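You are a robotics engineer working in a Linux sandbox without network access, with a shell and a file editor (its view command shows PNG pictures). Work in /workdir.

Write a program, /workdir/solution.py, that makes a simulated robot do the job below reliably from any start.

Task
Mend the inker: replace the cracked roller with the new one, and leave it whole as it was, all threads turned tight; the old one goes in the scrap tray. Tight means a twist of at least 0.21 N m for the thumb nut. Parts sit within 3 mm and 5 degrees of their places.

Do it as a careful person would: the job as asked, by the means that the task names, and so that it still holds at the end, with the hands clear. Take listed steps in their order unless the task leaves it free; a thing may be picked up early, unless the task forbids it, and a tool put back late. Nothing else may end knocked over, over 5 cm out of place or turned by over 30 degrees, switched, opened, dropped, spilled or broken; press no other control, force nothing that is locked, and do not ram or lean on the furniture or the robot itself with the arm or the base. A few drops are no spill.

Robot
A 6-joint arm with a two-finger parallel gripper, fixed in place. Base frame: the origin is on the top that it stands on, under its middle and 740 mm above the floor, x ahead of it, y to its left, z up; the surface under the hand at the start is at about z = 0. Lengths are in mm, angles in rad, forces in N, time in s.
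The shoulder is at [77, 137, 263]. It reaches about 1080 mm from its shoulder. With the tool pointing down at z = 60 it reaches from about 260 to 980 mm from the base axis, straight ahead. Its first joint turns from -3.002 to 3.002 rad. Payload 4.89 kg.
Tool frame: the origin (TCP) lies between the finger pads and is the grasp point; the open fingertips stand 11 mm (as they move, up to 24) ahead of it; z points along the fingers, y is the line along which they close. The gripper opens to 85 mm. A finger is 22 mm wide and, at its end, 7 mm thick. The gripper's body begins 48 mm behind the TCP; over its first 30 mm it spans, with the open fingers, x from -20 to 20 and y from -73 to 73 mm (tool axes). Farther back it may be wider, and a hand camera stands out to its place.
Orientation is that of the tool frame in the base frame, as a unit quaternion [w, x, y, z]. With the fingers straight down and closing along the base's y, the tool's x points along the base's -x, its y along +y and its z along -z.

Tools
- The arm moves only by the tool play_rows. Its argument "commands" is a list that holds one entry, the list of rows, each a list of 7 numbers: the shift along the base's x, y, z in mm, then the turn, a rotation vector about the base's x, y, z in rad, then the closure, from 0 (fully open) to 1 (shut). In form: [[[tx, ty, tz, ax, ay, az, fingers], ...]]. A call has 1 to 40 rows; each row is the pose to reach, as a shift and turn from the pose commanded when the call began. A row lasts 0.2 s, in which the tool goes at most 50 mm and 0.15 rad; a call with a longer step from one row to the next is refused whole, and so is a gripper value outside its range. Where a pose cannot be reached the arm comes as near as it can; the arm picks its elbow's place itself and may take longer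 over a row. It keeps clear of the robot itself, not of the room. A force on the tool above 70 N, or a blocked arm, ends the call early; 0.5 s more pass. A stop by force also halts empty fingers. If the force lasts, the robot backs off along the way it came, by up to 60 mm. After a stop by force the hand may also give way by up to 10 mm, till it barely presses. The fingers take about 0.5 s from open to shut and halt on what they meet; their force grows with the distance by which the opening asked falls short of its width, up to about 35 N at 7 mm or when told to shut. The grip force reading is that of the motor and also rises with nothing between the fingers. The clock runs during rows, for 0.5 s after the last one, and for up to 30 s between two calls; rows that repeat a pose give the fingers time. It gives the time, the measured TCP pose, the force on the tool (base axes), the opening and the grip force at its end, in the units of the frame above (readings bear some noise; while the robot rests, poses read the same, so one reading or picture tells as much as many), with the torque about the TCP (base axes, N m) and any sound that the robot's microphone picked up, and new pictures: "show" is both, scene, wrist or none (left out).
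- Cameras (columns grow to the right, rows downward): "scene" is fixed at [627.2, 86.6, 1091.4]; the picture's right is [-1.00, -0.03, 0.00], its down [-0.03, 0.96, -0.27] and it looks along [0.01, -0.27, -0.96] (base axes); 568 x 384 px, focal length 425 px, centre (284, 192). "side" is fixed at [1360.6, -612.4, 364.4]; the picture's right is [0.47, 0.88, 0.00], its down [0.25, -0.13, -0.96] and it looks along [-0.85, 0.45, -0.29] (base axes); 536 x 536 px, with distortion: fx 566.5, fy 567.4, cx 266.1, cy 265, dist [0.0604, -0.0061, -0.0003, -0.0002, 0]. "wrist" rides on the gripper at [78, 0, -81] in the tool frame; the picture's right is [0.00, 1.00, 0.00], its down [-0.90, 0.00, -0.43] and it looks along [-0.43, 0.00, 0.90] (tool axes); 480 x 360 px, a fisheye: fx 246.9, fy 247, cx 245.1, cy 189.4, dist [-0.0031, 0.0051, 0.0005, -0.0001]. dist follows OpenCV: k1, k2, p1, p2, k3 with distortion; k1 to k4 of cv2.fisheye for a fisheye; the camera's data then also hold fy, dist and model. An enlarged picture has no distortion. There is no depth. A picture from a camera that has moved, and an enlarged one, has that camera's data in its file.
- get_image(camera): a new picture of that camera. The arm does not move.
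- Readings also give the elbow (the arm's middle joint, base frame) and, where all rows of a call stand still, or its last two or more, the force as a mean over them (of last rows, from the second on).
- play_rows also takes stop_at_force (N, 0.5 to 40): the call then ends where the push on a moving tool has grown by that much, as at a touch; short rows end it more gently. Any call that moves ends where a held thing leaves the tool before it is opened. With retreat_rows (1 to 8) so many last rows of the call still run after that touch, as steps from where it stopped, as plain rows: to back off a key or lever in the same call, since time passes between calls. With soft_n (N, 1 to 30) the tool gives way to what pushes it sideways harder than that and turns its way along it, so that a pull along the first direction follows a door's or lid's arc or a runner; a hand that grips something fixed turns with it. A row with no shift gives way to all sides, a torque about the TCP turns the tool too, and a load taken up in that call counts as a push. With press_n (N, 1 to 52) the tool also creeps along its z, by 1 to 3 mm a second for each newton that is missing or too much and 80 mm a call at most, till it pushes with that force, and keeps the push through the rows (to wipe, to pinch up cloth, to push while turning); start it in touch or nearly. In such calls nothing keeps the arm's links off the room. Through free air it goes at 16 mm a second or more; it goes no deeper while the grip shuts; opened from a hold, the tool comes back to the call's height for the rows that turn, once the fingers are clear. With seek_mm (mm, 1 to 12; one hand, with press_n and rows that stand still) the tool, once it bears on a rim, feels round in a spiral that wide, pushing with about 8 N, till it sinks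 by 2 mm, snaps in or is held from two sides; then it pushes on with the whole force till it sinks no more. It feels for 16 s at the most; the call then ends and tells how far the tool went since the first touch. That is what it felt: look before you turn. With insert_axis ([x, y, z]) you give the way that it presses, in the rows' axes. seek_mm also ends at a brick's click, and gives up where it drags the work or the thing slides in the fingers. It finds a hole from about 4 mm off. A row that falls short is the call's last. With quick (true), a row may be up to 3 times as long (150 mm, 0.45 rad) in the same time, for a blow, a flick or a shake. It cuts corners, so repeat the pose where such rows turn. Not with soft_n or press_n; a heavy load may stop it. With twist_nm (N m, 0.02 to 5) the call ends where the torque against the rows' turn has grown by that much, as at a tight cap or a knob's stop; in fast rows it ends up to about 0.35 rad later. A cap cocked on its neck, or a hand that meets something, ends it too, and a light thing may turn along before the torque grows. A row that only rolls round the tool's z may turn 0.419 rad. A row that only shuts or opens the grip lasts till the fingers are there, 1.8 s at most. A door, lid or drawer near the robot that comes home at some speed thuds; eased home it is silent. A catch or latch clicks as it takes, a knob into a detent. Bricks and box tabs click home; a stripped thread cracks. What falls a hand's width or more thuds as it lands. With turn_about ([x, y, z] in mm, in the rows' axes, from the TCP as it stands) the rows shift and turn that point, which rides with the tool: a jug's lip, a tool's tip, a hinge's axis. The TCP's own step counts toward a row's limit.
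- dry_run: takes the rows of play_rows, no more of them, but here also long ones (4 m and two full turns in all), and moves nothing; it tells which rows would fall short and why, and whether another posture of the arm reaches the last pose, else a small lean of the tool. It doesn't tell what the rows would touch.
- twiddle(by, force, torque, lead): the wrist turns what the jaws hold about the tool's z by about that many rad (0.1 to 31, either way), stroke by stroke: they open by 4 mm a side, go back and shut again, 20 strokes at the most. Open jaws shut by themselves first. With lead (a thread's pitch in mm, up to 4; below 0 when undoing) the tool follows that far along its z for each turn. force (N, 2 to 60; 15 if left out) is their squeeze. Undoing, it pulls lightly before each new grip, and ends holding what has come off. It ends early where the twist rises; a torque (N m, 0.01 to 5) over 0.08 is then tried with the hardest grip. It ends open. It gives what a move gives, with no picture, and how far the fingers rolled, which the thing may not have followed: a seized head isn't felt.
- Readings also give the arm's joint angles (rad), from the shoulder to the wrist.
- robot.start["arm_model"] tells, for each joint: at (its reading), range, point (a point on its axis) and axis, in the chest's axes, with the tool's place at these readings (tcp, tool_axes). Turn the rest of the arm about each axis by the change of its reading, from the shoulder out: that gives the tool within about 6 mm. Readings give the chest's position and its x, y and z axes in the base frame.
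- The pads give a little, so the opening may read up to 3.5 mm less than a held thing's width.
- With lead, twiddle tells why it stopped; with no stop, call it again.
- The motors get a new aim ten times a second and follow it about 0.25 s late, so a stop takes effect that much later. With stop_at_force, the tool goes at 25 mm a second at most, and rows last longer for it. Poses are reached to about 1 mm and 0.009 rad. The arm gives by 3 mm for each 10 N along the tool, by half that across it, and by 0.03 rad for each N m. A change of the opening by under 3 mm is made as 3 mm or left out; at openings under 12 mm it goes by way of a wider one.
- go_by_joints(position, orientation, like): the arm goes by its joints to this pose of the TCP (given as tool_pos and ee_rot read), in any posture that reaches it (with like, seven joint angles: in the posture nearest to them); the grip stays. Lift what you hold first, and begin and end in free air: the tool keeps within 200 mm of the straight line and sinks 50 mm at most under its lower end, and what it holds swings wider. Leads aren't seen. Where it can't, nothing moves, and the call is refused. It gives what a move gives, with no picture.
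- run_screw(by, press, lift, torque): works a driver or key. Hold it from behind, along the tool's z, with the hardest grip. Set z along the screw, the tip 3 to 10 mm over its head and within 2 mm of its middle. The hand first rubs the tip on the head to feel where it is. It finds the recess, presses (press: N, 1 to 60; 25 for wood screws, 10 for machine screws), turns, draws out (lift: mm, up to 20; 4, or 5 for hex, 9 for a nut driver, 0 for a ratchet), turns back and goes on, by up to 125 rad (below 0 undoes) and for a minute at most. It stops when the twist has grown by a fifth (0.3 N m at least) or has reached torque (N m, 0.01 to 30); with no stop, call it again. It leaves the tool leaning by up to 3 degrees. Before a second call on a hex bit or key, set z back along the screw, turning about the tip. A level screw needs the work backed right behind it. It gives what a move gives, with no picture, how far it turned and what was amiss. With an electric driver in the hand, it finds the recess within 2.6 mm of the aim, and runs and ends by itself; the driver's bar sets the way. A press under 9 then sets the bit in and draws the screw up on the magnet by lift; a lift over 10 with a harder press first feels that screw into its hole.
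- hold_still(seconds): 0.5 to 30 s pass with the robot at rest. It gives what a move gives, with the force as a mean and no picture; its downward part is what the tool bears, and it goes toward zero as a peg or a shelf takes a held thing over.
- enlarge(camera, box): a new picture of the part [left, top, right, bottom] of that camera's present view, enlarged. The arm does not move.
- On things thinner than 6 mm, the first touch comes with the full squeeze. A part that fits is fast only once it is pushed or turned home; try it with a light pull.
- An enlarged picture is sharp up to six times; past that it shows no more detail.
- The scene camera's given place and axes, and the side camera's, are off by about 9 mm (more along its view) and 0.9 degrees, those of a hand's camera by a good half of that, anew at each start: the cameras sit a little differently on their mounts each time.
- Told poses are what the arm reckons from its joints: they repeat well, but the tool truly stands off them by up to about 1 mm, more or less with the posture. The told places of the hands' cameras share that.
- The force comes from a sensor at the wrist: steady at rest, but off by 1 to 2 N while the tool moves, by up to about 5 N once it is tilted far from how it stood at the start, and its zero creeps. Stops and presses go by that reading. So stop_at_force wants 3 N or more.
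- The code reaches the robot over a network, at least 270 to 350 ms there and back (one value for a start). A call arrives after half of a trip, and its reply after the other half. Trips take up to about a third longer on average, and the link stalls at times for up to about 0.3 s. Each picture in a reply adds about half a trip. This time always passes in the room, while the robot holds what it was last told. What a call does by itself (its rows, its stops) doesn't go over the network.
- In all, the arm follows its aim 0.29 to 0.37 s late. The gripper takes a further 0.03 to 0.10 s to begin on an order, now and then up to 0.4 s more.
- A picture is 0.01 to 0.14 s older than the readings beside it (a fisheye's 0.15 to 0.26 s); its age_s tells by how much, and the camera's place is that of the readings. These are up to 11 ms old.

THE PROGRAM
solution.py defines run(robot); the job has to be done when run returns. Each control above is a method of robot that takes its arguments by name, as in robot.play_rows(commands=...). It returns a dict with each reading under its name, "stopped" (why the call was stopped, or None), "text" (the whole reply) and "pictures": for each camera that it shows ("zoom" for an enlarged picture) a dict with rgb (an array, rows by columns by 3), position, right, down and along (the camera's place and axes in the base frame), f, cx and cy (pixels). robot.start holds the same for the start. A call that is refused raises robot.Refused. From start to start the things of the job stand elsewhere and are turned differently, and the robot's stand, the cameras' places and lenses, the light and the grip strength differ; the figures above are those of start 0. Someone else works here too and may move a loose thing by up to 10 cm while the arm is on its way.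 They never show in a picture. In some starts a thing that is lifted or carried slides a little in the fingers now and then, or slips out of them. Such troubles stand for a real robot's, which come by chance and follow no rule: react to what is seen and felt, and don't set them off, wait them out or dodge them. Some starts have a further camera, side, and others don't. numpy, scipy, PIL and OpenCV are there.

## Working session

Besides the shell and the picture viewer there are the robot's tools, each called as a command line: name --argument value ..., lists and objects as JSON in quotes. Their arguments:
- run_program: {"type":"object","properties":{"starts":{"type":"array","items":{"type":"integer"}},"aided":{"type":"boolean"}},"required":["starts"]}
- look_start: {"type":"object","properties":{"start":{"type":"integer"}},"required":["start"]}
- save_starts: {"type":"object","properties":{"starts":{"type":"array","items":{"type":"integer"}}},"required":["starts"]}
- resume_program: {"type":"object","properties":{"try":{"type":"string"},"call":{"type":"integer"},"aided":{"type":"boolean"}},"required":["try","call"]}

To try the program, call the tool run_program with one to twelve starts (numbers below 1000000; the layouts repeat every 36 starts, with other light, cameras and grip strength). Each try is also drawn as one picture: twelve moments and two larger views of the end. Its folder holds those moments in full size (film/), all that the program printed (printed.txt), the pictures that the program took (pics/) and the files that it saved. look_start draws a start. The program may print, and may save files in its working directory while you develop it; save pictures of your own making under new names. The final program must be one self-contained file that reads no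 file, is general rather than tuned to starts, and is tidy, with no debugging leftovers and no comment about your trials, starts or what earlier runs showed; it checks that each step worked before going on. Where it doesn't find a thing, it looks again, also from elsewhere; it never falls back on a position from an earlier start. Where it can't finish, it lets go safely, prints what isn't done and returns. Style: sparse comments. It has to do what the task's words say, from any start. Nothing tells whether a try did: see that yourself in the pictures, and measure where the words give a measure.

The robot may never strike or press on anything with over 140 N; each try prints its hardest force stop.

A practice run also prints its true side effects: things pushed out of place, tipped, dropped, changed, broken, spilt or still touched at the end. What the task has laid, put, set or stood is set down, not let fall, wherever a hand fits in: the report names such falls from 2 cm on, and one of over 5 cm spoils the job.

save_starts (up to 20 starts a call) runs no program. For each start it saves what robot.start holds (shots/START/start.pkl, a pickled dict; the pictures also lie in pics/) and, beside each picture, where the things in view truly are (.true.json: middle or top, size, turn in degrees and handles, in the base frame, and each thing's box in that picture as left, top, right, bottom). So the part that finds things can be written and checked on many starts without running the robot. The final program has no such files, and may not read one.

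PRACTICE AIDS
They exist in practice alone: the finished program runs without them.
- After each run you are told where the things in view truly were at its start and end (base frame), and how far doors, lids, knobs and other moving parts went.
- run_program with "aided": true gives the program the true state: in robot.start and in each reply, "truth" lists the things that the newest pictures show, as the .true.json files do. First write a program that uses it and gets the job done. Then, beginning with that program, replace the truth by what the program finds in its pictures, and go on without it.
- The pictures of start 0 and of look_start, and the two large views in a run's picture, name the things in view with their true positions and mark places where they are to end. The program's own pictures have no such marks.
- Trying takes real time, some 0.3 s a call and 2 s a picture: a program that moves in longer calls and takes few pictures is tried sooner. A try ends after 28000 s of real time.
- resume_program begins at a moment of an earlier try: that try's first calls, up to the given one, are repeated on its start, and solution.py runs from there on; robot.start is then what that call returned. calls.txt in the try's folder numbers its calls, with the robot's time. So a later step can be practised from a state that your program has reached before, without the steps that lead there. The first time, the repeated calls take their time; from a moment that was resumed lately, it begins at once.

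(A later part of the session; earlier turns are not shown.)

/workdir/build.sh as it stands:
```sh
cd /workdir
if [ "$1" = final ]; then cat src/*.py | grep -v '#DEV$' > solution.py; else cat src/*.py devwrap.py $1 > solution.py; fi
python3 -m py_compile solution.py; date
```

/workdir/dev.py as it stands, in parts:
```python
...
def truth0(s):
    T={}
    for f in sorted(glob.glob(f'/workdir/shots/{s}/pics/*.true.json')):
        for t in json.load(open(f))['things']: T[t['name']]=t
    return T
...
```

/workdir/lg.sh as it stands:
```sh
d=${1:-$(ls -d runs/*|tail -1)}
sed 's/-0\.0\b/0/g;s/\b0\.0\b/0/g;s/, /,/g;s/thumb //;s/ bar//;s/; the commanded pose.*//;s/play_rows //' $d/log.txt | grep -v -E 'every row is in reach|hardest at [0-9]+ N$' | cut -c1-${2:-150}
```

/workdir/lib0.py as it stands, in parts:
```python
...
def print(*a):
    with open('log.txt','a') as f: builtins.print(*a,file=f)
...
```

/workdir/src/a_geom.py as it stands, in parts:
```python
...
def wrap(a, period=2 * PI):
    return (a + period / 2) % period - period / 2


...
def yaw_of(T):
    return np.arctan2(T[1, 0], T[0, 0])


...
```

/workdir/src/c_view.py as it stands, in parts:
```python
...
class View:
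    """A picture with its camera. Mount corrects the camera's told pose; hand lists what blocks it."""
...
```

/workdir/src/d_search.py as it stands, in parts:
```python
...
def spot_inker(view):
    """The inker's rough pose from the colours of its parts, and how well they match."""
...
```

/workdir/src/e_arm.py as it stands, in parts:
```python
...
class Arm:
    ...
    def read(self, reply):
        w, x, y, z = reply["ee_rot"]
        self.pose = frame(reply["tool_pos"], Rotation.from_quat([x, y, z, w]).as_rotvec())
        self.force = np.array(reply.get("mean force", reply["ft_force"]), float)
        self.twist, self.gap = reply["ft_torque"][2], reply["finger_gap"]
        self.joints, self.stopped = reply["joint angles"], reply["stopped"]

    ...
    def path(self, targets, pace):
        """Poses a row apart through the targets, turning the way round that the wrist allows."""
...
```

```bash
cd /workdir && cat src/d_search.py; cat dev.py; cat devwrap.py; cat sm.sh
```

```text
def anneal(score, poses, spread, rounds=6, keep=12):
    """Improves the best distinct poses by ever smaller random steps; gives (score, pose), best first.

    score(poses, coarseness) rates poses; spread holds the first steps along and about a pose's own axes.
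    """
    random = np.random.default_rng(0)
    rated = np.concatenate([score(poses[i:i + 8000], 1.0) for i in range(0, len(poses), 8000)])
    order, best = np.argsort(-rated)[:4000], []
    while len(order) and len(best) < keep:
        T = poses[order[0]]
        best.append(T)
        apart = np.linalg.norm(poses[order, :3, 3] - T[:3, 3], axis=1) > 2 * max(spread[:3])
        turned = abs(poses[order, :3, 0] @ T[:3, 0]) < np.cos(3 * max(spread[3:]) + 0.01)
        order = order[apart | turned]
    best = np.array(best)
    for size in np.geomspace(1, 0.15, rounds):
        steps = random.normal(size=(120, 6)) * spread * size
        steps[0] = 0
        tried = best[:, None] @ frames(steps[:, :3], steps[:, 3:])
        rated = score(tried.reshape(-1, 4, 4), size).reshape(len(best), -1)
        best = tried[np.arange(len(best)), rated.argmax(1)]
    return sorted(zip(rated.max(1), best), key=lambda pair: -pair[0])


def spot_inker(view):
    """The inker's rough pose from the colours of its parts, and how well they match."""
    def score(poses, _):
        total = 0
        for colour, P in INKER_PAINT.items():
            uv = view.project(P @ poses[:, :3, :3].transpose(0, 2, 1) + poses[:, None, :3, 3])
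            like = (sample(view.likeness(colour), uv) * view.inside(uv)).mean(1)
            total = total + like * (0.1 if colour == "green" else 0.3)
        return total

    P = grid(np.arange(-1000, 1000, 7), np.arange(-1000, 1000, 7), (72,))
    uv = view.project(P)
    copper = cv2.dilate(view.likeness("copper"), np.ones((3, 3)))
    P = P[view.inside(uv) & (sample(copper, uv) > 0.5) & (np.hypot(P[:, 0], P[:, 1]) < 1000)]
    if not len(P):
        return 0.0, None
    i, yaw = grid(np.arange(0, len(P), 1 + len(P) // 4000), np.arange(0, 2 * PI, 0.12)).T
    poses = frames(P[i.astype(int)] * [1, 1, 0], np.outer(yaw, UP))
    return anneal(score, poses, np.array([5, 5, 0, 0, 0, 0.05]))[0]


def dot(a, b):
    return (a * b).sum(-1, keepdims=True)


def silhouette(kind, poses, eye):
    """For each pose: points on the body's silhouette, their outward directions and their weights."""
    c, x, y, z = (poses[:, None, :3, k] for k in (3, 0, 1, 2))
    hx, hy, hz = kind.half
    ray = unit(eye - c)
    if kind.form == "disc":
        a = np.linspace(0, 2 * PI, 16, endpoint=False)[:, None]
        side = unit(np.cross(ray, (1, 0, 0)))
        out = np.cos(a) * side + np.sin(a) * np.cross(ray, side)
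        return c + hx * unit(out - dot(out, z) * z) + hz * np.sign(dot(out, z)) * z, out, np.ones(16)

    def support(d):
        return hy * d if kind.form == "rod" else hy * np.sign(dot(d, y)) * y + hz * np.sign(dot(d, z)) * z

    side = unit(np.cross(x, ray))
    toward = np.cross(side, x)
    along, left = grid(np.linspace(5 - hx, hx - 5, 9), (1, -1)).T[:, :, None]
    flanks = c + along * x + left * support(side)
    end, off = grid((1, -1), (1, -1)).T[:, :, None]
    ends = c + end * hx * x
    ray = unit(eye - ends)
    out = unit(end * (x - dot(x, ray) * ray))
    ends = ends + 0.7 * (off * dot(support(side), side) * side
                         + np.sign(dot(out, toward)) * dot(support(toward), toward) * toward)
    return np.hstack([flanks, ends]), np.hstack([left * side, out]), np.array([1.0] * 18 + [2.0] * 4)


def match(kind, views, poses, coarseness=0.15):
    """How well each pose fits the pictures, 0 to 1: the kind's colour inside, something else outside."""
    total, seen = 0.0, 0.0
    for view in views:
        P, out, weight = silhouette(kind, poses, view.eye)
        pixel = np.linalg.norm(P - view.eye, axis=-1, keepdims=True) / view.f[0]
        off = np.maximum(max(1 + 4 * coarseness, 0.08 * kind.half[1]), 1.4 * pixel)
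        depth = np.clip(off, 0.22 * kind.half[1] * (kind.form == "rod"), 0.8 * kind.half[1])
        inner, outer = P - depth * out, P + off * out
        for c, h, r in kind.shape.bores:
            middle, x, z = (poses[:, None, :3, k] for k in (3, 0, 2))
            mouth = middle + c[0] * x + (c[2] + h * np.sign(dot(view.eye - middle, z))) * z
            inner = np.hstack([inner, mouth + (r + 4) * x, mouth - (r + 4) * x])
            outer, weight = np.hstack([outer, mouth, mouth]), np.append(weight, (2, 2))
        inner, outer = view.project(inner), view.project(outer)
        step = np.linalg.norm(sample(view.lab, inner) - sample(view.lab, outer), axis=-1)
        edge, like = step / (step + 5), view.likeness(kind.colour)
        if kind.colour not in ("steel", "slate"):
            edge = 0.4 * edge + 0.6 * (1 - sample(like, outer))
        weight = weight / weight.sum() * sample(view.clear, inner) * sample(view.clear, outer)
        total, seen = total + (weight * edge * sample(like, inner)).sum(1), seen + weight.sum(1)
    return total / np.maximum(seen, 0.35 + 0.35 * len(views))


class Ground:
    """The height of known things over the table, for working out how a loose part would lie."""
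    CELL, SPAN = 4.0, 1300.0

    def __init__(self, cloud):
        self.height = np.zeros((int(2 * self.SPAN / self.CELL) + 1,) * 2)
        np.maximum.at(self.height, self.cells(cloud), cloud[:, 2])

    def cells(self, P):
        ij = np.rint((np.clip(P[..., :2], -self.SPAN, self.SPAN) + self.SPAN) / self.CELL).astype(int)
        return ij[..., 0], ij[..., 1]

    def resting(self, kind, xy, yaw):
        s = np.linspace(-1, 1, 21) * (kind.reach - 2)
        thick = np.where(abs(s) <= kind.half[0], kind.foot, 6.0)
        axis = np.column_stack([np.cos(yaw), np.sin(yaw)])
        floor = self.height[self.cells(xy[:, None] + s[:, None] * axis[:, None])] + thick
        z, slope = floor.max(1), np.zeros(len(xy))
        for m in np.outer(np.geomspace(0.04, 0.8, 14), (1, -1)).ravel():
            lower = (floor - m * s).max(1)
            slope = np.where(lower < z - 0.2, m, slope)
            z = np.minimum(z, lower)
        tilt = frames(np.zeros((len(z), 3)), np.outer(-np.arctan(slope), EYE3[1]))
        return frames(np.column_stack([xy, z]), np.outer(yaw, UP)) @ tilt


def upright(kind, T, like):
    """The pose that looks the same as T, with its axes nearest to those of like."""
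    x, z = T[:3, 0], T[:3, 2]
    if kind.form == "disc":
        x = np.cross(like[:3, 2], z)
        x = unit(x if np.linalg.norm(x) > 0.25 else like[:3, 0] - (like[:3, 0] @ z) * z)
    elif kind.form == "rod":
        z = unit(like[:3, 2] - (like[:3, 2] @ x) * x)
    else:
        z = z * np.copysign(1, z @ like[:3, 2])
    x, T = x * np.copysign(1, x @ like[:3, 0]), T.copy()
    T[:3, :3] = np.column_stack([x, np.cross(z, x), z])
    return T


def refine(kind, views, T, sigma, blockers=(), lie=np.eye(4)):
    """Moves T so that the edges of the part, lying that way in it, fall on those of the pictures."""
    cameras = [view.pose for view in views]
    x, on_edge = fit_edges(views, lambda x: ([(kind.shape, T @ frame(x[:3], x[3:]) @ lie)], cameras),
                           sigma, (3.5, 2, 1.2, 0.8), blockers)
    return T @ frame(x[:3], x[3:]) @ lie, on_edge


def merit_of(kind, views, T, on_edge, others=(), enough=1.0):
    """Up to 2: how well a pose's colours and edges agree with the pictures, less for lying inside other things."""
    score, sunk = match(kind, views[-1:], T[None], 0.05)[0], 0.0
    for shape, pose in others:
        core = apply(inv(pose) @ T, 0.4 * kind.shape.cloud[::5])
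        sunk += shape.hides(core, core + 0.01).mean()
    return min(score, enough) + min(on_edge.mean(), 3 * score) - sunk


def best_fits(kind, views, starts, sigma, blockers=(), enough=1.0):
    """Refines the poses, a nut's either way up; gives (merit, pose), best first."""
    fits = []
    for start in starts:
        T, on_edge = refine(kind, views, start, sigma, blockers)
        if kind.form == "disc":
            T, on_edge = max((refine(kind, views, T, sigma, blockers, frame(turn=(a, 0, 0))) for a in (0, PI)),
                             key=lambda fit: (fit[1] - 0.35).sum())
        fits.append((merit_of(kind, views, T, on_edge, blockers, enough), T))
    return sorted(fits, key=lambda fit: -fit[0])


def search(kind, views, ground, middle, radius):
    """The best matches, as (score, pose), for a part that lies within radius of middle."""
    ticks = np.arange(-radius, radius + 1, 4.0 if kind.half[1] < 15 else 0.4 * kind.half[1])
    xy = grid(ticks, ticks)
    xy = xy[np.hypot(*xy.T) <= radius] + middle[:2]
    likely = np.zeros(len(xy), bool)
    for view in views:
        like = view.likeness(kind.colour) * view.clear
        window = np.ones((int(1.25 * kind.width * view.f[0] / view.eye[2]) | 1,) * 2)
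        if kind.colour == "steel":
            relief = cv2.morphologyEx(cv2.GaussianBlur(view.lab[..., 0], (0, 0), 1), cv2.MORPH_GRADIENT, window)
            like = like * (relief > 6)
        elif kind in (TRAY, CRADLE):
            like = cv2.morphologyEx(like, cv2.MORPH_CLOSE, window)
        for z in (0, 30, 60, 90):
            near = ndimage.maximum_filter(ground.height, int(kind.reach / 2))[ground.cells(xy)] >= z - 25
            uv = view.project(np.column_stack([xy, np.full(len(xy), z + kind.foot)]))
            likely |= near & (sample(like, uv) > 0.5)
    if not likely.any():
        return []
    turn, free = 4 / kind.half[0], float(len(views) > 1)
    i, yaw = grid(np.flatnonzero(likely), np.arange(0, PI, max(0.085, 1.5 * turn))).T
    poses = ground.resting(kind, xy[i.astype(int)], yaw)
    spread = np.array([5, 3, 4 * free, (0.15 if kind.shape.bores else 0) * free, turn * free, turn])
    found = [(score, T @ lie) for lie in kind.lies[:2]
             for score, T in anneal(lambda P, size: match(kind, views, P @ lie, size), poses, spread, rounds=9)]
    return sorted(found, key=lambda pair: -pair[0])


def bare_table(view):
    """Mask of the picture's largest smooth, pale region: the table top where nothing lies."""
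    soft = cv2.GaussianBlur(view.lab, (0, 0), 1.2)
    slope = np.linalg.norm(np.hypot(*np.gradient(soft, axis=(0, 1))), axis=2)
    plain = (slope < 1.3) & (view.hsv[..., 1] < 0.16) & (view.clear > 0.5)
    plain &= soft[..., 0] > 0.6 * np.percentile(soft[..., 0], 85)
    labels, _ = ndimage.label(ndimage.binary_opening(plain, iterations=2))
    table = labels == 1 + np.bincount(labels.ravel(), minlength=2)[1:].argmax()
    holes, _ = ndimage.label(~table)
    stain = np.bincount(holes.ravel())[holes] < 90
    return (table | stain).astype(np.float32)
import json,glob,pickle,sys
import numpy as np, cv2
from PIL import Image
def loadpic(f):
    f=f.replace('.png','')
    d=json.load(open(f+'.json')); d['rgb']=np.array(Image.open(f+'.png').convert('RGB')); return d
def draw(view,items,sc=2,blockers=(),step=2.):
    im=cv2.resize(view.rgb,None,fx=sc,fy=sc,interpolation=cv2.INTER_CUBIC)
    for sh,T in items:
        P,D=visible_outline(sh,T,view,[i for i in items if i[1] is not T]+list(blockers),step)
        uv=view.project(apply(T,P))
        for u,v in (uv+.5)*sc-.5: cv2.circle(im,(int(round(u)),int(round(v))),1 if sc>1.4 else 0,(255,0,255),-1)
    return im
def tile(ims,cols,out='/tmp/m.png'):
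    h=max(i.shape[0] for i in ims);w=max(i.shape[1] for i in ims)
    Wd=np.zeros((h*((len(ims)+cols-1)//cols),w*cols,3),np.uint8)
    for k,i in enumerate(ims):
        if i.ndim==2: i=np.dstack([i]*3)
        Wd[h*(k//cols):h*(k//cols)+i.shape[0],w*(k%cols):w*(k%cols)+i.shape[1]]=i
    Image.fromarray(Wd).save(out)
def truth0(s):
    T={}
    for f in sorted(glob.glob(f'/workdir/shots/{s}/pics/*.true.json')):
        for t in json.load(open(f))['things']: T[t['name']]=t
    return T
def true_inker(s):
    t=truth0(s%36)['copper rider']; th=np.radians(t['yaw']-90); R=flat(0,0,0,th)
    q=np.round(apply(inv(R),t['centre'])/10)*10; q[2]=0
    return R@frame(q)
for _f in sorted(glob.glob('/workdir/src/*.py')): exec(compile(open(_f).read(),_f,'exec'))
def loadrec(d):
    st,L=pickle.load(open(d+'/rec.pkl','rb'))
    for n,k,r in L:
        for p in r['pictures'].values(): p['rgb']=cv2.imdecode(p['rgb'],1)
    return st,L
def recviews(d,mount=np.eye(4)):
    st,L=loadrec(d)
    class R: start=st
    a=Arm(R); V={}; gap=85
    for i,(n,k,r) in enumerate(L):
        gap=r.get('finger_gap',gap)
        for c,p in r['pictures'].items():
            if k.get('camera')!='wrist': continue
            v=View(p,mount); v.tool=v.told@inv(a.camera); v.hand=[(hand_shape(gap,False),v.tool)]; v.truth=r.get('truth',[]); v.gap=gap; V[i+1]=v
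    return V
def ps(T): return f'({T[0,3]:.1f},{T[1,3]:.1f},{T[2,3]:.1f} y{np.degrees(yaw_of(T)):.2f} p{np.degrees(np.arcsin(T[2,0])):.1f} r{np.degrees(np.arcsin(np.clip(T[2,1],-1,1))):.1f}{" FLIP" if T[2,2]<-.2 else ""})'
def log(*a): print(*[np.round(x,2).tolist() if isinstance(x,np.ndarray) else round(float(x),2) if isinstance(x,(float,np.floating)) else x for x in a])
CUR=[None]
def TRUE(part,T):
    c=[t for t in (CUR[0].truth if CUR[0] else []) if part.name.endswith(t['name']) and 'centre' in t]
    if not c: return ''
    p=apply(T,(0,0,-1.5 if part.kind is NUT else 0))
    t=min(c,key=lambda t:np.linalg.norm(p-t['centre']))
    return f"ERR {(p-t['centre']).round(1).tolist()} t{t['tilt']}"
class FakeArm:
    def __init__(s,V): s.V=V; s.q=[]; s.base=np.zeros(2)
    def look(s,*a,**k):
        v=s.V[s.q.pop(0)]; v.pose=v.told@s.mount; s.pose=v.tool; CUR[0]=v; return v
    def travel(s,*a,**k): pass
    def wrist(s,T): return 0
    def yaw_for(s,*a): return 0
def replay(d):
    V=recviews(d); a=FakeArm(V); a.mount=np.eye(4); b=Bench(a); ks=sorted(V)
    b.inker=spot_inker(V[ks[0]])[1]; a.q=ks[1:6]; b.measure_inker()
    for v in V.values(): v.pose=v.told@a.mount
    return V,a,b


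# ---- dev wrapper
import pickle as _pk, time as _tm, traceback as _tb
_run=run
_LOG=[]
def log(*a):
    with open('log.txt','a') as f: print(f'[{len(_LOG)}]',*[np.round(x,2).tolist() if isinstance(x,np.ndarray) else round(float(x),2) if isinstance(x,(float,np.floating)) else x for x in a],file=f)
def ps(T): return f'({T[0,3]:.1f},{T[1,3]:.1f},{T[2,3]:.1f} y{np.degrees(yaw_of(T)):.1f} p{np.degrees(np.arcsin(T[2,0])):.1f} r{np.degrees(np.arcsin(np.clip(T[2,1],-1,1))):.1f}{" FLIP" if T[2,2]<-.2 else ""})'
class _Rec:
    def __init__(s,r): s._r=r; s.start=r.start; s.Refused=r.Refused; s.truth=r.start.get('truth',[])
    def __getattr__(s,n):
        def f(**k):
            r=getattr(s._r,n)(**k)
            if r.get('pictures'): s.truth=r.get('truth',[])
            q=dict(r); q['pictures']={c:{**p,'rgb':cv2.imencode('.png',np.asarray(p['rgb'],np.uint8))[1]} for c,p in (r.get('pictures') or {}).items()}
            _LOG.append((n,k,q))
            extra=[l for l in r['text'].split('\n') if not l.startswith(('time','tool_pos','ee_rot','ft_','mean force','finger_gap','grasp_force','joint','elbow','chest','taken','stops so far')) and 'changed by as much' not in l]
            if extra and n not in('enlarge','get_image'): log('  !',n,' | '.join(extra)[:260])
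            return r
        return f
def run(robot):
    global REC
    REC=_Rec(robot); t=_tm.process_time()
    try: DEV(REC)
    except Exception: log(_tb.format_exc()); raise
    finally:
        log('cpu',_tm.process_time()-t)
        _pk.dump((robot.start,_LOG),open('rec.pkl','wb'))
DEV=_run
def TRUE(part,T):
    c=[t for t in REC.truth if part.name.endswith(t['name']) and 'centre' in t]
    if not c: return ''
    p=apply(T,(0,0,-1.5 if part.kind is NUT else 0))
    t=min(c,key=lambda t:np.linalg.norm(p-t['centre']))
    return f"ERR {(p-t['centre']).round(1).tolist()} t{t['tilt']}"
for d in "$@"; do echo "## $d"; sh lg.sh $d 120 | grep -E 'LOST|INJECT|drag|topple|insert [a-z ]+ [2-9] |missed|tighten not|start .* True|Trace|Error|crack[s ].*heard|thud' | cut -c1-110; sh lg.sh $d 120 | grep hunt | awk '!s[$1]++' | head -4; done
```

```bash
cd /workdir && python3 - <<'E'
import pickle,glob,os
import numpy as np
np.set_printoptions(precision=2,suppress=True,linewidth=200)
for n in sorted(int(os.path.basename(d)) for d in glob.glob('shots/*')):
    if n<500: continue
    s=pickle.load(open(f'shots/{n}/start.pkl','rb'))
    print(n,n%36,np.round(s['tool_pos']),np.array(s['ee_rot']),np.array(s['joint angles']),list(s['pictures']))
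E
```

```text
504 0 [622.  -9. 312.] [ 0. -0.  1.  0.] [-0.26  0.18  0.    1.72  1.9   1.57 -0.26] ['scene', 'wrist', 'side']
505 1 [ 395. -187.  339.] [-0.  0.  1. -0.] [-0.87 -0.29  0.    2.09  1.8   1.57 -0.86] ['scene', 'wrist', 'side']
506 2 [637.  50. 389.] [0. 0. 1. 0.] [-0.15  0.17  0.    1.52  1.7   1.57 -0.15] ['scene', 'wrist', 'side']
507 3 [ 239. -453.  292.] [0. 0. 1. 0.] [-1.47  0.02  0.    1.96  1.98  1.57 -1.47] ['scene', 'wrist', 'side']
508 4 [ 194. -509.  337.] [-0.  0.  1.  0.] [-1.57  0.08  0.    1.77  1.85  1.57 -1.57] ['scene', 'wrist', 'side']
509 5 [460. 136. 296.] [0. 0. 1. 0.] [ 0.   -0.15  0.    2.1   1.95  1.57  0.01] ['scene', 'wrist', 'side']
510 6 [465. -75. 303.] [ 0. -0.  1. -0.] [-0.51 -0.19  0.    2.11  1.93  1.57 -0.52] ['scene', 'wrist', 'side']
511 7 [ 502. -199.  337.] [-0.  0.  1.  0.] [-0.7  -0.02  0.    1.87  1.85  1.57 -0.7 ] ['scene', 'wrist', 'side']
512 8 [ 305. -378.  320.] [0. 0. 1. 0.] [-1.3  -0.1   0.    1.99  1.89  1.57 -1.3 ] ['scene', 'wrist', 'side']
513 9 [467. 159. 319.] [0. 0. 1. 0.] [ 0.06 -0.13  0.    2.02  1.89  1.57  0.06] ['scene', 'wrist', 'side']
514 10 [ 461. -226.  314.] [0. 0. 1. 0.] [-0.81 -0.07  0.    1.98  1.91  1.57 -0.81] ['scene', 'wrist', 'side']
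515 11 [607. 114. 384.] [-0.  0.  1.  0.] [-0.04  0.13  0.    1.59  1.72  1.57 -0.04] ['scene', 'wrist', 'side']
516 12 [ 423. -284.  332.] [ 0.  0.  1. -0.] [-0.96 -0.08  0.    1.95  1.87  1.57 -0.96] ['scene', 'wrist', 'side']
517 13 [490. -99. 341.] [ 0. -0.  1.  0.] [-0.54 -0.14  0.    1.97  1.83  1.57 -0.54] ['scene', 'wrist', 'side']
518 14 [  93. -539.  363.] [0. 0. 1. 0.] [-1.76  0.09  0.    1.68  1.78  1.57 -1.76] ['scene', 'wrist', 'side']
519 15 [ 437. -405.  347.] [ 0. -0.  1.  0.] [-1.07  0.13  0.    1.68  1.82  1.57 -1.07] ['scene', 'wrist', 'side']
520 16 [ 442. -240.  352.] [0. 0. 1. 0.] [-0.86 -0.12  0.    1.92  1.8   1.57 -0.86] ['scene', 'wrist', 'side']
521 17 [ 367. -428.  369.] [ 0. -0.  1.  0.] [-1.21  0.06  0.    1.71  1.76  1.57 -1.21] ['scene', 'wrist', 'side']
522 18 [537. 354. 339.] [-0.  0.  1.  0.] [0.41 0.23 0.   1.58 1.81 1.57 0.41] ['scene', 'wrist', 'side']
523 19 [550.  26. 307.] [0. 0. 1. 0.] [-0.22  0.01  0.    1.92  1.93  1.57 -0.22] ['scene', 'wrist', 'side']
524 20 [ 300. -332.  298.] [0. 0. 1. 0.] [-1.28 -0.19  0.    2.13  1.94  1.57 -1.28] ['scene', 'wrist', 'side']
525 21 [ 291. -419.  388.] [0. 0. 1. 0.] [-1.35 -0.07  0.    1.78  1.72  1.57 -1.35] ['scene', 'wrist', 'side']
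526 22 [ 577. -165.  317.] [0. 0. 1. 0.] [-0.56  0.13  0.    1.77  1.9   1.57 -0.56] ['scene', 'wrist', 'side']
527 23 [ 401. -193.  348.] [-0. -0.  1. -0.] [-0.86 -0.27  0.    2.05  1.78  1.57 -0.87] ['scene', 'wrist', 'side']
528 24 [ 615. -100.  283.] [0. 0. 1. 0.] [-0.42  0.21  0.    1.77  1.98  1.57 -0.42] ['scene', 'wrist', 'side']
529 25 [456. 233. 341.] [0. 0. 1. 0.] [ 0.24 -0.09  0.    1.93  1.84  1.57  0.24] ['scene', 'wrist', 'side']
530 26 [ 314. -364.  286.] [0. 0. 1. 0.] [-1.27 -0.08  0.    2.07  1.98  1.57 -1.27] ['scene', 'wrist', 'side']
531 27 [290. 442. 290.] [ 0. -0.  1. -0.] [0.82 0.05 0.   1.93 1.98 1.57 0.82] ['scene', 'wrist', 'side']
532 28 [ 463. -371.  336.] [0. 0. 1. 0.] [-0.99  0.13  0.    1.72  1.85  1.57 -0.99] ['scene', 'wrist', 'side']
533 29 [ 464. -119.  310.] [0. 0. 1. 0.] [-0.61 -0.17  0.    2.08  1.91  1.57 -0.61] ['scene', 'wrist', 'side']
534 30 [ 507. -289.  379.] [0. 0. 1. 0.] [-0.83  0.07  0.    1.67  1.74  1.57 -0.83] ['scene', 'wrist', 'side']
535 31 [ 554. -209.  303.] [-0.  0.  1.  0.] [-0.65  0.13  0.    1.81  1.93  1.57 -0.65] ['scene', 'wrist', 'side']
536 32 [ 372. -222.  322.] [-0. -0.  1.  0.] [-0.98 -0.28  0.    2.13  1.85  1.57 -0.98] ['scene', 'wrist', 'side']
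537 33 [437. 212. 285.] [0. 0. 1. 0.] [ 0.2  -0.11  0.    2.1   1.99  1.57  0.2 ] ['scene', 'wrist', 'side']
538 34 [ 458. -424.  373.] [-0. -0.  1.  0.] [-1.05  0.19  0.    1.55  1.74  1.57 -1.05] ['scene', 'wrist', 'side']
539 35 [ 226. -471.  324.] [0. 0. 1. 0.] [-1.5   0.02  0.    1.87  1.89  1.57 -1.5 ] ['scene', 'wrist', 'side']
563 23 [ 251. -440.  352.] [ 0.  0.  1. -0.] [-1.44 -0.05  0.    1.86  1.81  1.57 -1.44] ['scene', 'wrist', 'side']
567 27 [-301.  420.  340.] [0. 0. 1. 0.] [2.04 0.14 0.   1.7  1.83 1.57 2.04] ['scene', 'wrist', 'side']
599 23 [  60. -531.  284.] [ 0.  0.  1. -0.] [-1.83  0.13  0.    1.86  1.99  1.57 -1.83] ['scene', 'wrist', 'side']
603 27 [-321.  460.  337.] [-0.  0.  1.  0.] [2.04 0.24 0.   1.58 1.82 1.57 2.04] ['scene', 'wrist', 'side']
```

```bash
cd /workdir && cat > /tmp/t.py <<'E'
exec(open('/workdir/dev.py').read())
import os
from multiprocessing import Pool
def f(n):
    s=pickle.load(open(f'shots/{n}/start.pkl','rb'))
    t=truth0(n).get('copper rider')
    out=[]
    for c,p in s['pictures'].items():
        sc,T=spot_inker(View(p))
        out.append(f"{c[:2]} {sc:.2f} "+('' if T is None else f"{np.linalg.norm(T[:2,3]-t['centre'][:2]):.0f}mm {np.degrees(wrap(yaw_of(T)-np.radians(t['yaw']-90))):.0f}d"))
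    return n,n%36,np.round(t['centre']),t['yaw'],out
with Pool(4) as P:
    for r in P.map(f,[n for n in sorted(int(os.path.basename(d)) for d in glob.glob('shots/*')) if n>=500]): print(*r)
E
time python3 /tmp/t.py
```

```text
504 0 [ 544. -191.   60.] 135.0 ['sc 0.95 19mm 1d', 'wr 0.90 3mm -1d', 'si 0.80 19mm -1d']
505 1 [ 544. -120.   60.] 135.0 ['sc 0.94 20mm 2d', 'wr 0.95 11mm 1d', 'si 0.83 16mm -1d']
506 2 [ 438. -156.   60.] 135.0 ['sc 0.94 15mm 0d', 'wr 0.69 12mm -1d', 'si 0.83 12mm -1d']
507 3 [ 438. -156.   60.] 135.0 ['sc 0.96 10mm 0d', 'wr 0.82 9mm -2d', 'si 0.69 37mm 3d']
508 4 [ 474. -262.   60.] 135.0 ['sc 0.96 8mm -1d', 'wr 0.43 25mm -2d', 'si 0.81 11mm -2d']
509 5 [ 509. -226.   60.] 135.0 ['sc 0.90 11mm -1d', 'wr 0.89 21mm -1d', 'si 0.72 18mm 2d']
510 6 [ 544. -120.   60.] 135.0 ['sc 0.96 18mm 1d', 'wr 0.90 3mm 2d', 'si 0.78 2mm 2d']
511 7 [ 580. -156.   60.] 135.0 ['sc 0.98 15mm -0d', 'wr 0.97 7mm 1d', 'si 0.87 3mm -0d']
512 8 [ 580. -156.   60.] 135.0 ['sc 1.00 7mm -1d', 'wr 0.43 34mm -1d', 'si 0.83 26mm 0d']
513 9 [ 474. -191.   60.] 135.0 ['sc 0.96 16mm 1d', 'wr 0.85 8mm -0d', 'si 0.67 14mm 2d']
514 10 [ 580. -156.   60.] 135.0 ['sc 0.95 20mm -1d', 'wr 0.93 13mm -0d', 'si 0.51 4mm 0d']
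515 11 [ 544. -120.   60.] 135.0 ['sc 0.95 21mm -1d', 'wr 0.88 12mm -1d', 'si 0.80 42mm -1d']
516 12 [ 580. -156.   60.] 135.0 ['sc 0.97 6mm 3d', 'wr 0.93 5mm 0d', 'si 0.77 11mm -0d']
517 13 [ 580. -156.   60.] 135.0 ['sc 0.94 4mm 1d', 'wr 0.91 11mm 0d', 'si 0.83 4mm -1d']
518 14 [ 350. -370.   60.] 90.0 ['sc 0.97 13mm -0d', 'wr 0.70 10mm 2d', 'si 0.78 25mm 1d']
519 15 [ 580. -156.   60.] 135.0 ['sc 0.96 13mm -1d', 'wr 0.92 1mm -1d', 'si 0.80 4mm -1d']
520 16 [509. -85.  60.] 135.0 ['sc 0.96 18mm 0d', 'wr 0.95 12mm 1d', 'si 0.83 19mm -3d']
521 17 [ 350. -520.   60.] 90.0 ['sc 0.99 9mm 1d', 'wr 0.91 8mm 2d', 'si 0.60 37mm -1d']
522 18 [509. -85.  60.] 135.0 ['sc 0.97 11mm 1d', 'wr 0.81 15mm -2d', 'si 0.73 32mm 1d']
523 19 [ 509. -226.   60.] 135.0 ['sc 0.98 13mm 0d', 'wr 0.90 6mm 1d', 'si 0.79 22mm 1d']
524 20 [ 350. -520.   60.] 90.0 ['sc 0.96 2mm 0d', 'wr 0.94 10mm 2d', 'si 0.82 36mm -3d']
525 21 [ 580. -156.   60.] 135.0 ['sc 0.95 15mm 1d', 'wr 0.54 21mm -1d', 'si 0.83 28mm -1d']
526 22 [474. -50.  60.] 135.0 ['sc 0.95 9mm -0d', 'wr 0.98 6mm 1d', 'si 0.58 43mm -1d']
527 23 [ 300. -520.   60.] 90.0 ['sc 0.97 6mm 0d', 'wr 0.93 14mm 1d', 'si 0.78 11mm 1d']
528 24 [ 544. -120.   60.] 135.0 ['sc 0.77 22mm 1d', 'wr 0.97 9mm 1d', 'si 0.73 17mm 1d']
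529 25 [ 544. -120.   60.] 135.0 ['sc 0.98 7mm 0d', 'wr 0.86 7mm -1d', 'si 0.78 2mm -0d']
530 26 [ 544. -120.   60.] 135.0 ['sc 0.98 15mm 0d', 'wr 0.54 16mm -0d', 'si 0.59 11mm 2d']
531 27 [100. 520.  60.] -90.0 ['sc 0.93 20mm -1d', 'wr 0.56 9mm -2d', 'si 0.84 51mm -2d']
532 28 [438. -14.  60.] 135.0 ['sc 0.93 2mm 1d', 'wr 0.92 3mm -0d', 'si 0.77 6mm 0d']
533 29 [ 470. -150.   60.] 180.0 ['sc 0.77 17mm -1d', 'wr 0.90 2mm 0d', 'si 0.83 25mm -1d']
534 30 [ 474. -120.   60.] 135.0 ['sc 0.94 30mm -1d', 'wr 0.95 2mm 1d', 'si 0.81 32mm 1d']
535 31 [509. -85.  60.] 135.0 ['sc 0.95 11mm -0d', 'wr 0.95 4mm 0d', 'si 0.74 13mm 2d']
536 32 [ 350. -420.   60.] 90.0 ['sc 0.94 13mm -1d', 'wr 0.88 10mm 2d', 'si 0.82 12mm 0d']
537 33 [ 474. -120.   60.] 135.0 ['sc 0.95 8mm 0d', 'wr 0.85 8mm 1d', 'si 0.63 3mm -1d']
538 34 [ 438. -156.   60.] 135.0 ['sc 0.95 5mm 0d', 'wr 0.98 7mm -2d', 'si 0.70 23mm -1d']
539 35 [ 474. -191.   60.] 135.0 ['sc 0.96 13mm 1d', 'wr 0.66 37mm -3d', 'si 0.60 12mm 4d']
563 23 [ 300. -520.   60.] 90.0 ['sc 0.91 13mm -0d', 'wr 0.90 7mm -0d', 'si 0.75 20mm 1d']
567 27 [100. 520.  60.] -90.0 ['sc 0.95 8mm 1d', 'wr 0.63 4mm 1d', 'si 0.59 5mm 1d']
599 23 [ 300. -520.   60.] 90.0 ['sc 0.98 12mm 0d', 'wr 1.00 2mm 0d', 'si 0.77 10mm -0d']
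603 27 [100. 520.  60.] -90.0 ['sc 0.94 23mm -0d', 'wr 0.58 2mm 2d', 'si 0.83 4mm -1d']
real	0m25.209s
user	0m48.955s
sys	0m0.569s
```

run_program --starts '[59,567,603]' --aided true

```text
start 59: the program ran to its end; ended at 1094 s after 534 calls; force stops 0; side effects: none; picture: runs/030_start59/film.png
truly, at the start (base frame, mm): damper roller middle [271.0, -520.0, 42.0], turned 90.0 degrees; new roller middle [406.0, -319.0, 27.0], turned 10.0 degrees; copper rider middle [300.0, -520.0, 60.0], turned 90.0 degrees; keeper bar middle [300.0, -616.0, 78.0], turned 90.0 degrees; keeper bar middle [300.0, -424.0, 78.0], turned 90.0 degrees; finger guard middle [366.0, -520.0, 86.0], turned 90.0 degrees; thumb nut middle [366.0, -616.0, 95.0], turned 90.0 degrees; thumb nut middle [366.0, -424.0, 95.0], turned 90.0 degrees; cracked roller middle [329.0, -520.0, 42.0], turned 90.0 degrees; scrap tray inside top [250.0, -830.0, 4.0], turned 90.0 degrees
truly, at the end (base frame, mm): damper roller middle [271.0, -520.0, 42.0], turned 90.0 degrees; new roller middle [329.0, -520.0, 42.0], turned 90.0 degrees; copper rider middle [300.0, -521.0, 60.0], turned 90.0 degrees; keeper bar middle [300.0, -616.0, 78.0], turned 90.0 degrees; keeper bar middle [301.0, -425.0, 78.0], turned 90.0 degrees; finger guard middle [366.0, -521.0, 86.0], turned 90.0 degrees; thumb nut middle [366.0, -616.0, 95.0], turned -65.0 degrees; thumb nut middle [366.0, -424.0, 95.0], turned -115.0 degrees; cracked roller middle [252.0, -830.0, 23.0], turned 90.0 degrees; scrap tray inside top [250.0, -830.0, 4.0], turned 90.0 degrees; scrap tray middle [250.0, -830.0, 15.0], turned 90.0 degrees; inker leaflet middle [3.0, -643.0, 133.0], turned 80.0 degrees;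 chemical bottle middle [-40.0, -1020.0, 107.0], turned 80.0 degrees
The inker is mended.

start 567: the program ran to its end; ended at 1033 s after 498 calls; force stops 0; side effects: none; picture: runs/030_start567/film.png
truly, at the start (base frame, mm): damper roller middle [129.0, 520.0, 42.0], turned -90.0 degrees; new roller middle [63.0, 277.0, 27.0], turned 57.0 degrees; copper rider middle [100.0, 520.0, 60.0], turned -90.0 degrees; keeper bar middle [100.0, 616.0, 78.0], turned -90.0 degrees; keeper bar middle [100.0, 424.0, 78.0], turned -90.0 degrees; finger guard middle [34.0, 520.0, 86.0], turned -90.0 degrees; thumb nut middle [34.0, 616.0, 95.0], turned -90.0 degrees; thumb nut middle [34.0, 424.0, 95.0], turned -90.0 degrees; cracked roller middle [71.0, 520.0, 42.0], turned -90.0 degrees; scrap tray inside top [150.0, 830.0, 4.0], turned -90.0 degrees
truly, at the end (base frame, mm): damper roller middle [129.0, 520.0, 42.0], turned -90.0 degrees; new roller middle [71.0, 520.0, 42.0], turned 90.0 degrees; copper rider middle [100.0, 521.0, 60.0], turned -90.0 degrees; keeper bar middle [100.0, 616.0, 78.0], turned -90.0 degrees; keeper bar middle [101.0, 424.0, 78.0], turned -90.0 degrees; finger guard middle [34.0, 520.0, 86.0], turned -90.0 degrees; thumb nut middle [34.0, 616.0, 95.0], turned 61.0 degrees; thumb nut middle [34.0, 424.0, 95.0], turned 80.0 degrees; cracked roller middle [149.0, 831.0, 23.0], turned -90.0 degrees; scrap tray inside top [150.0, 830.0, 4.0], turned -90.0 degrees; scrap tray middle [150.0, 830.0, 15.0], turned -90.0 degrees; inker leaflet middle [381.0, 587.0, 133.0], turned -86.0 degrees; chemical bottle middle [440.0, 1020.0, 107.0], turned -100.0 degrees
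The inker is mended.

start 603: the program ran to its end; ended at 1066 s after 518 calls; force stops 0; side effects: none; picture: runs/030_start603/film.png
truly, at the start (base frame, mm): damper roller middle [129.0, 520.0, 42.0], turned -90.0 degrees; new roller middle [64.0, 277.0, 27.0], turned 57.0 degrees; copper rider middle [100.0, 520.0, 60.0], turned -90.0 degrees; keeper bar middle [100.0, 616.0, 78.0], turned -90.0 degrees; keeper bar middle [100.0, 424.0, 78.0], turned -90.0 degrees; finger guard middle [34.0, 520.0, 86.0], turned -90.0 degrees; thumb nut middle [34.0, 616.0, 95.0], turned -90.0 degrees; thumb nut middle [34.0, 424.0, 95.0], turned -90.0 degrees; cracked roller middle [71.0, 520.0, 42.0], turned -90.0 degrees; scrap tray inside top [150.0, 830.0, 4.0], turned -90.0 degrees
truly, at the end (base frame, mm): damper roller middle [129.0, 520.0, 42.0], turned -90.0 degrees; new roller middle [71.0, 520.0, 42.0], turned 90.0 degrees; copper rider middle [100.0, 520.0, 60.0], turned -90.0 degrees; keeper bar middle [100.0, 616.0, 78.0], turned -90.0 degrees; keeper bar middle [100.0, 424.0, 78.0], turned -90.0 degrees; finger guard middle [34.0, 521.0, 86.0], turned -90.0 degrees; thumb nut middle [34.0, 616.0, 95.0], turned 62.0 degrees; thumb nut middle [34.0, 424.0, 95.0], turned 78.0 degrees; cracked roller middle [150.0, 832.0, 23.0], turned -91.0 degrees; scrap tray inside top [150.0, 830.0, 4.0], turned -90.0 degrees; scrap tray middle [150.0, 830.0, 15.0], turned -90.0 degrees; inker leaflet middle [381.0, 587.0, 133.0], turned -86.0 degrees; chemical bottle middle [440.0, 1020.0, 107.0], turned -100.0 degrees
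The inker is mended.
```

```bash
cd /workdir && sh sm.sh runs/030*; head -20 runs/030_start59/log.txt | cut -c1-220; head -12 runs/030_start567/log.txt | cut -c1-220; sh build.sh final; grep -nE 'log\(|#DEV|TRUE|ps\(' solution.py | grep -v steps | grep -v grips; python3 -m pyflakes solution.py; wc solution.py; grep -n '#' solution.py; awk 'length>120' solution.py
```

```text
## runs/030_start567
## runs/030_start59
[304] hunt second keeper 1.76 (315.7,-215.2,4.0 y90.2 p-0.5 r13.5) ERR [-0.3,0.8,0] t0
## runs/030_start603
[1]   ! play_rows out of reach, approached as far as the arm can: row 3 (row 3: the arm would meet the robot's body; short by 21.0 mm and 0.105 rad)
[2]   ! play_rows out of reach, approached as far as the arm can: row 1 (row 1: the arm would meet the robot's body; short by 27.0 mm and 0.14 rad)
[3]   ! play_rows out of reach, approached as far as the arm can: row 1 (row 1: the arm would meet the robot's body; short by 27.0 mm and 0.14 rad)
[16] calib 0 0.74 (300.3,-520.0,0.0 y0.0 p0.0 r0.0) (0.4,4.0,4.5 y-0.6 p0.2 r0.1)
[18] survey scrap tray 0.79 (251.7,-830.6,22.0 y89.7 p0.0 r0.0)
[18] survey cradle 0.7 (402.2,-266.5,4.0 y94.1 p0.0 r0.0)
[18] survey new roller 0.79 (405.9,-318.1,27.0 y10.5 p0.0 r0.0)
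[18] == first thumb nut park
[26] pull -4.87 [0.39, -1.32, -4.45] [366.2, -615.8, 116.4] 25.9
[33] pull -4.53 [0.29, -1.12, -4.42] [366.3, -616.0, 117.2] 28.0
[40] pull -0.33 [-1.51, 1.98, -0.48] [366.2, -615.5, 118.3] 25.9
[50] pull -4.3 [-2.12, -3.47, -4.26] [366.2, -616.3, 119.1] 27.5
[58] pull -4.44 [-1.32, -3.94, -4.21] [366.1, -616.2, 120.3] 27.2
[67] pull -4.82 [0.48, -1.45, -4.63] [366.1, -616.3, 120.9] 25.6
[75] pull -0.61 [0.19, -0.01, -0.65] [366.4, -616.2, 123.6] 28.0
[77] grip first thumb nut 1.4 (-0.2,-0.0,-18.9 y-0.0 p0.0 r-0.1) ERR [0.7, -0.0, -0.1] t0
[78]   ! dry_run every row is in reach
[78] park first thumb nut (120.0,-140.0,8.0 y-0.0 p0.0 r-0.1)
[81] grip first thumb nut 1.45 (-0.3,-0.0,-19.0 y-0.0 p-0.0 r0.1) ERR [0.1, -0.3, -0.8] t0
[87] sight first thumb nut 1.71 (420.9,-659.9,7.2 y0.2 p0.2 r0.1) ERR [-0.1, 0.1, -1.3] t0
[13] calib 0 0.72 (99.7,519.7,0.0 y180.0 p0.0 r0.0) (1.0,-2.3,-0.4 y-0.0 p0.0 r0.2)
[15] survey scrap tray 0.79 (149.0,830.2,22.0 y89.6 p0.0 r0.0)
[15] survey cradle 0.71 (106.2,254.2,4.0 y127.0 p0.0 r0.0)
[15] survey new roller 0.82 (58.8,280.8,36.6 y64.2 p14.2 r-0.2)
[15] == first thumb nut park
[23] pull -4.84 [0.23, 1.07, -5.25] [33.8, 615.7, 115.9] 28.1
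[30] pull -5.45 [0.02, 1.11, -5.64] [34.0, 615.7, 117.0] 27.4
[37] pull -5.58 [-0.2, 1.26, -5.66] [34.1, 616.0, 117.8] 25.8
[44] pull -4.98 [0.05, 1.06, -5.4] [33.9, 616.0, 119.4] 27.7
[51] pull -5.08 [-0.12, 1.17, -5.43] [33.8, 615.9, 120.0] 27.4
[58] pull -5.37 [-0.02, 0.92, -5.68] [34.0, 615.9, 120.6] 25.8
[65] pull -0.48 [-0.39, -0.1, -1.12] [33.7, 616.2, 123.6] 28.1
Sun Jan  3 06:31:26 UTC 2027
 1574  9449 75643 solution.py
18:# ---------------------------------------------------------------- geometry
163:# ---------------------------------------------------------------- the things
164:# Inker frame: origin on the table under the rider, x toward the finger guard, y along the rollers.
165:# A long part has its length along its own x.
247:# ---------------------------------------------------------------- pictures
258:# Hue and its tolerance in degrees, then the saturations between which the colour begins to count.
643:# ---------------------------------------------------------------- the arm
827:# ---------------------------------------------------------------- knowing where things are
1029:# ---------------------------------------------------------------- the job
1050:    # -------- taking
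1214:    # -------- carrying and setting down
1364:    # -------- the thumb nuts
1503:    # -------- the whole
python3.13: No module named pyflakes
```

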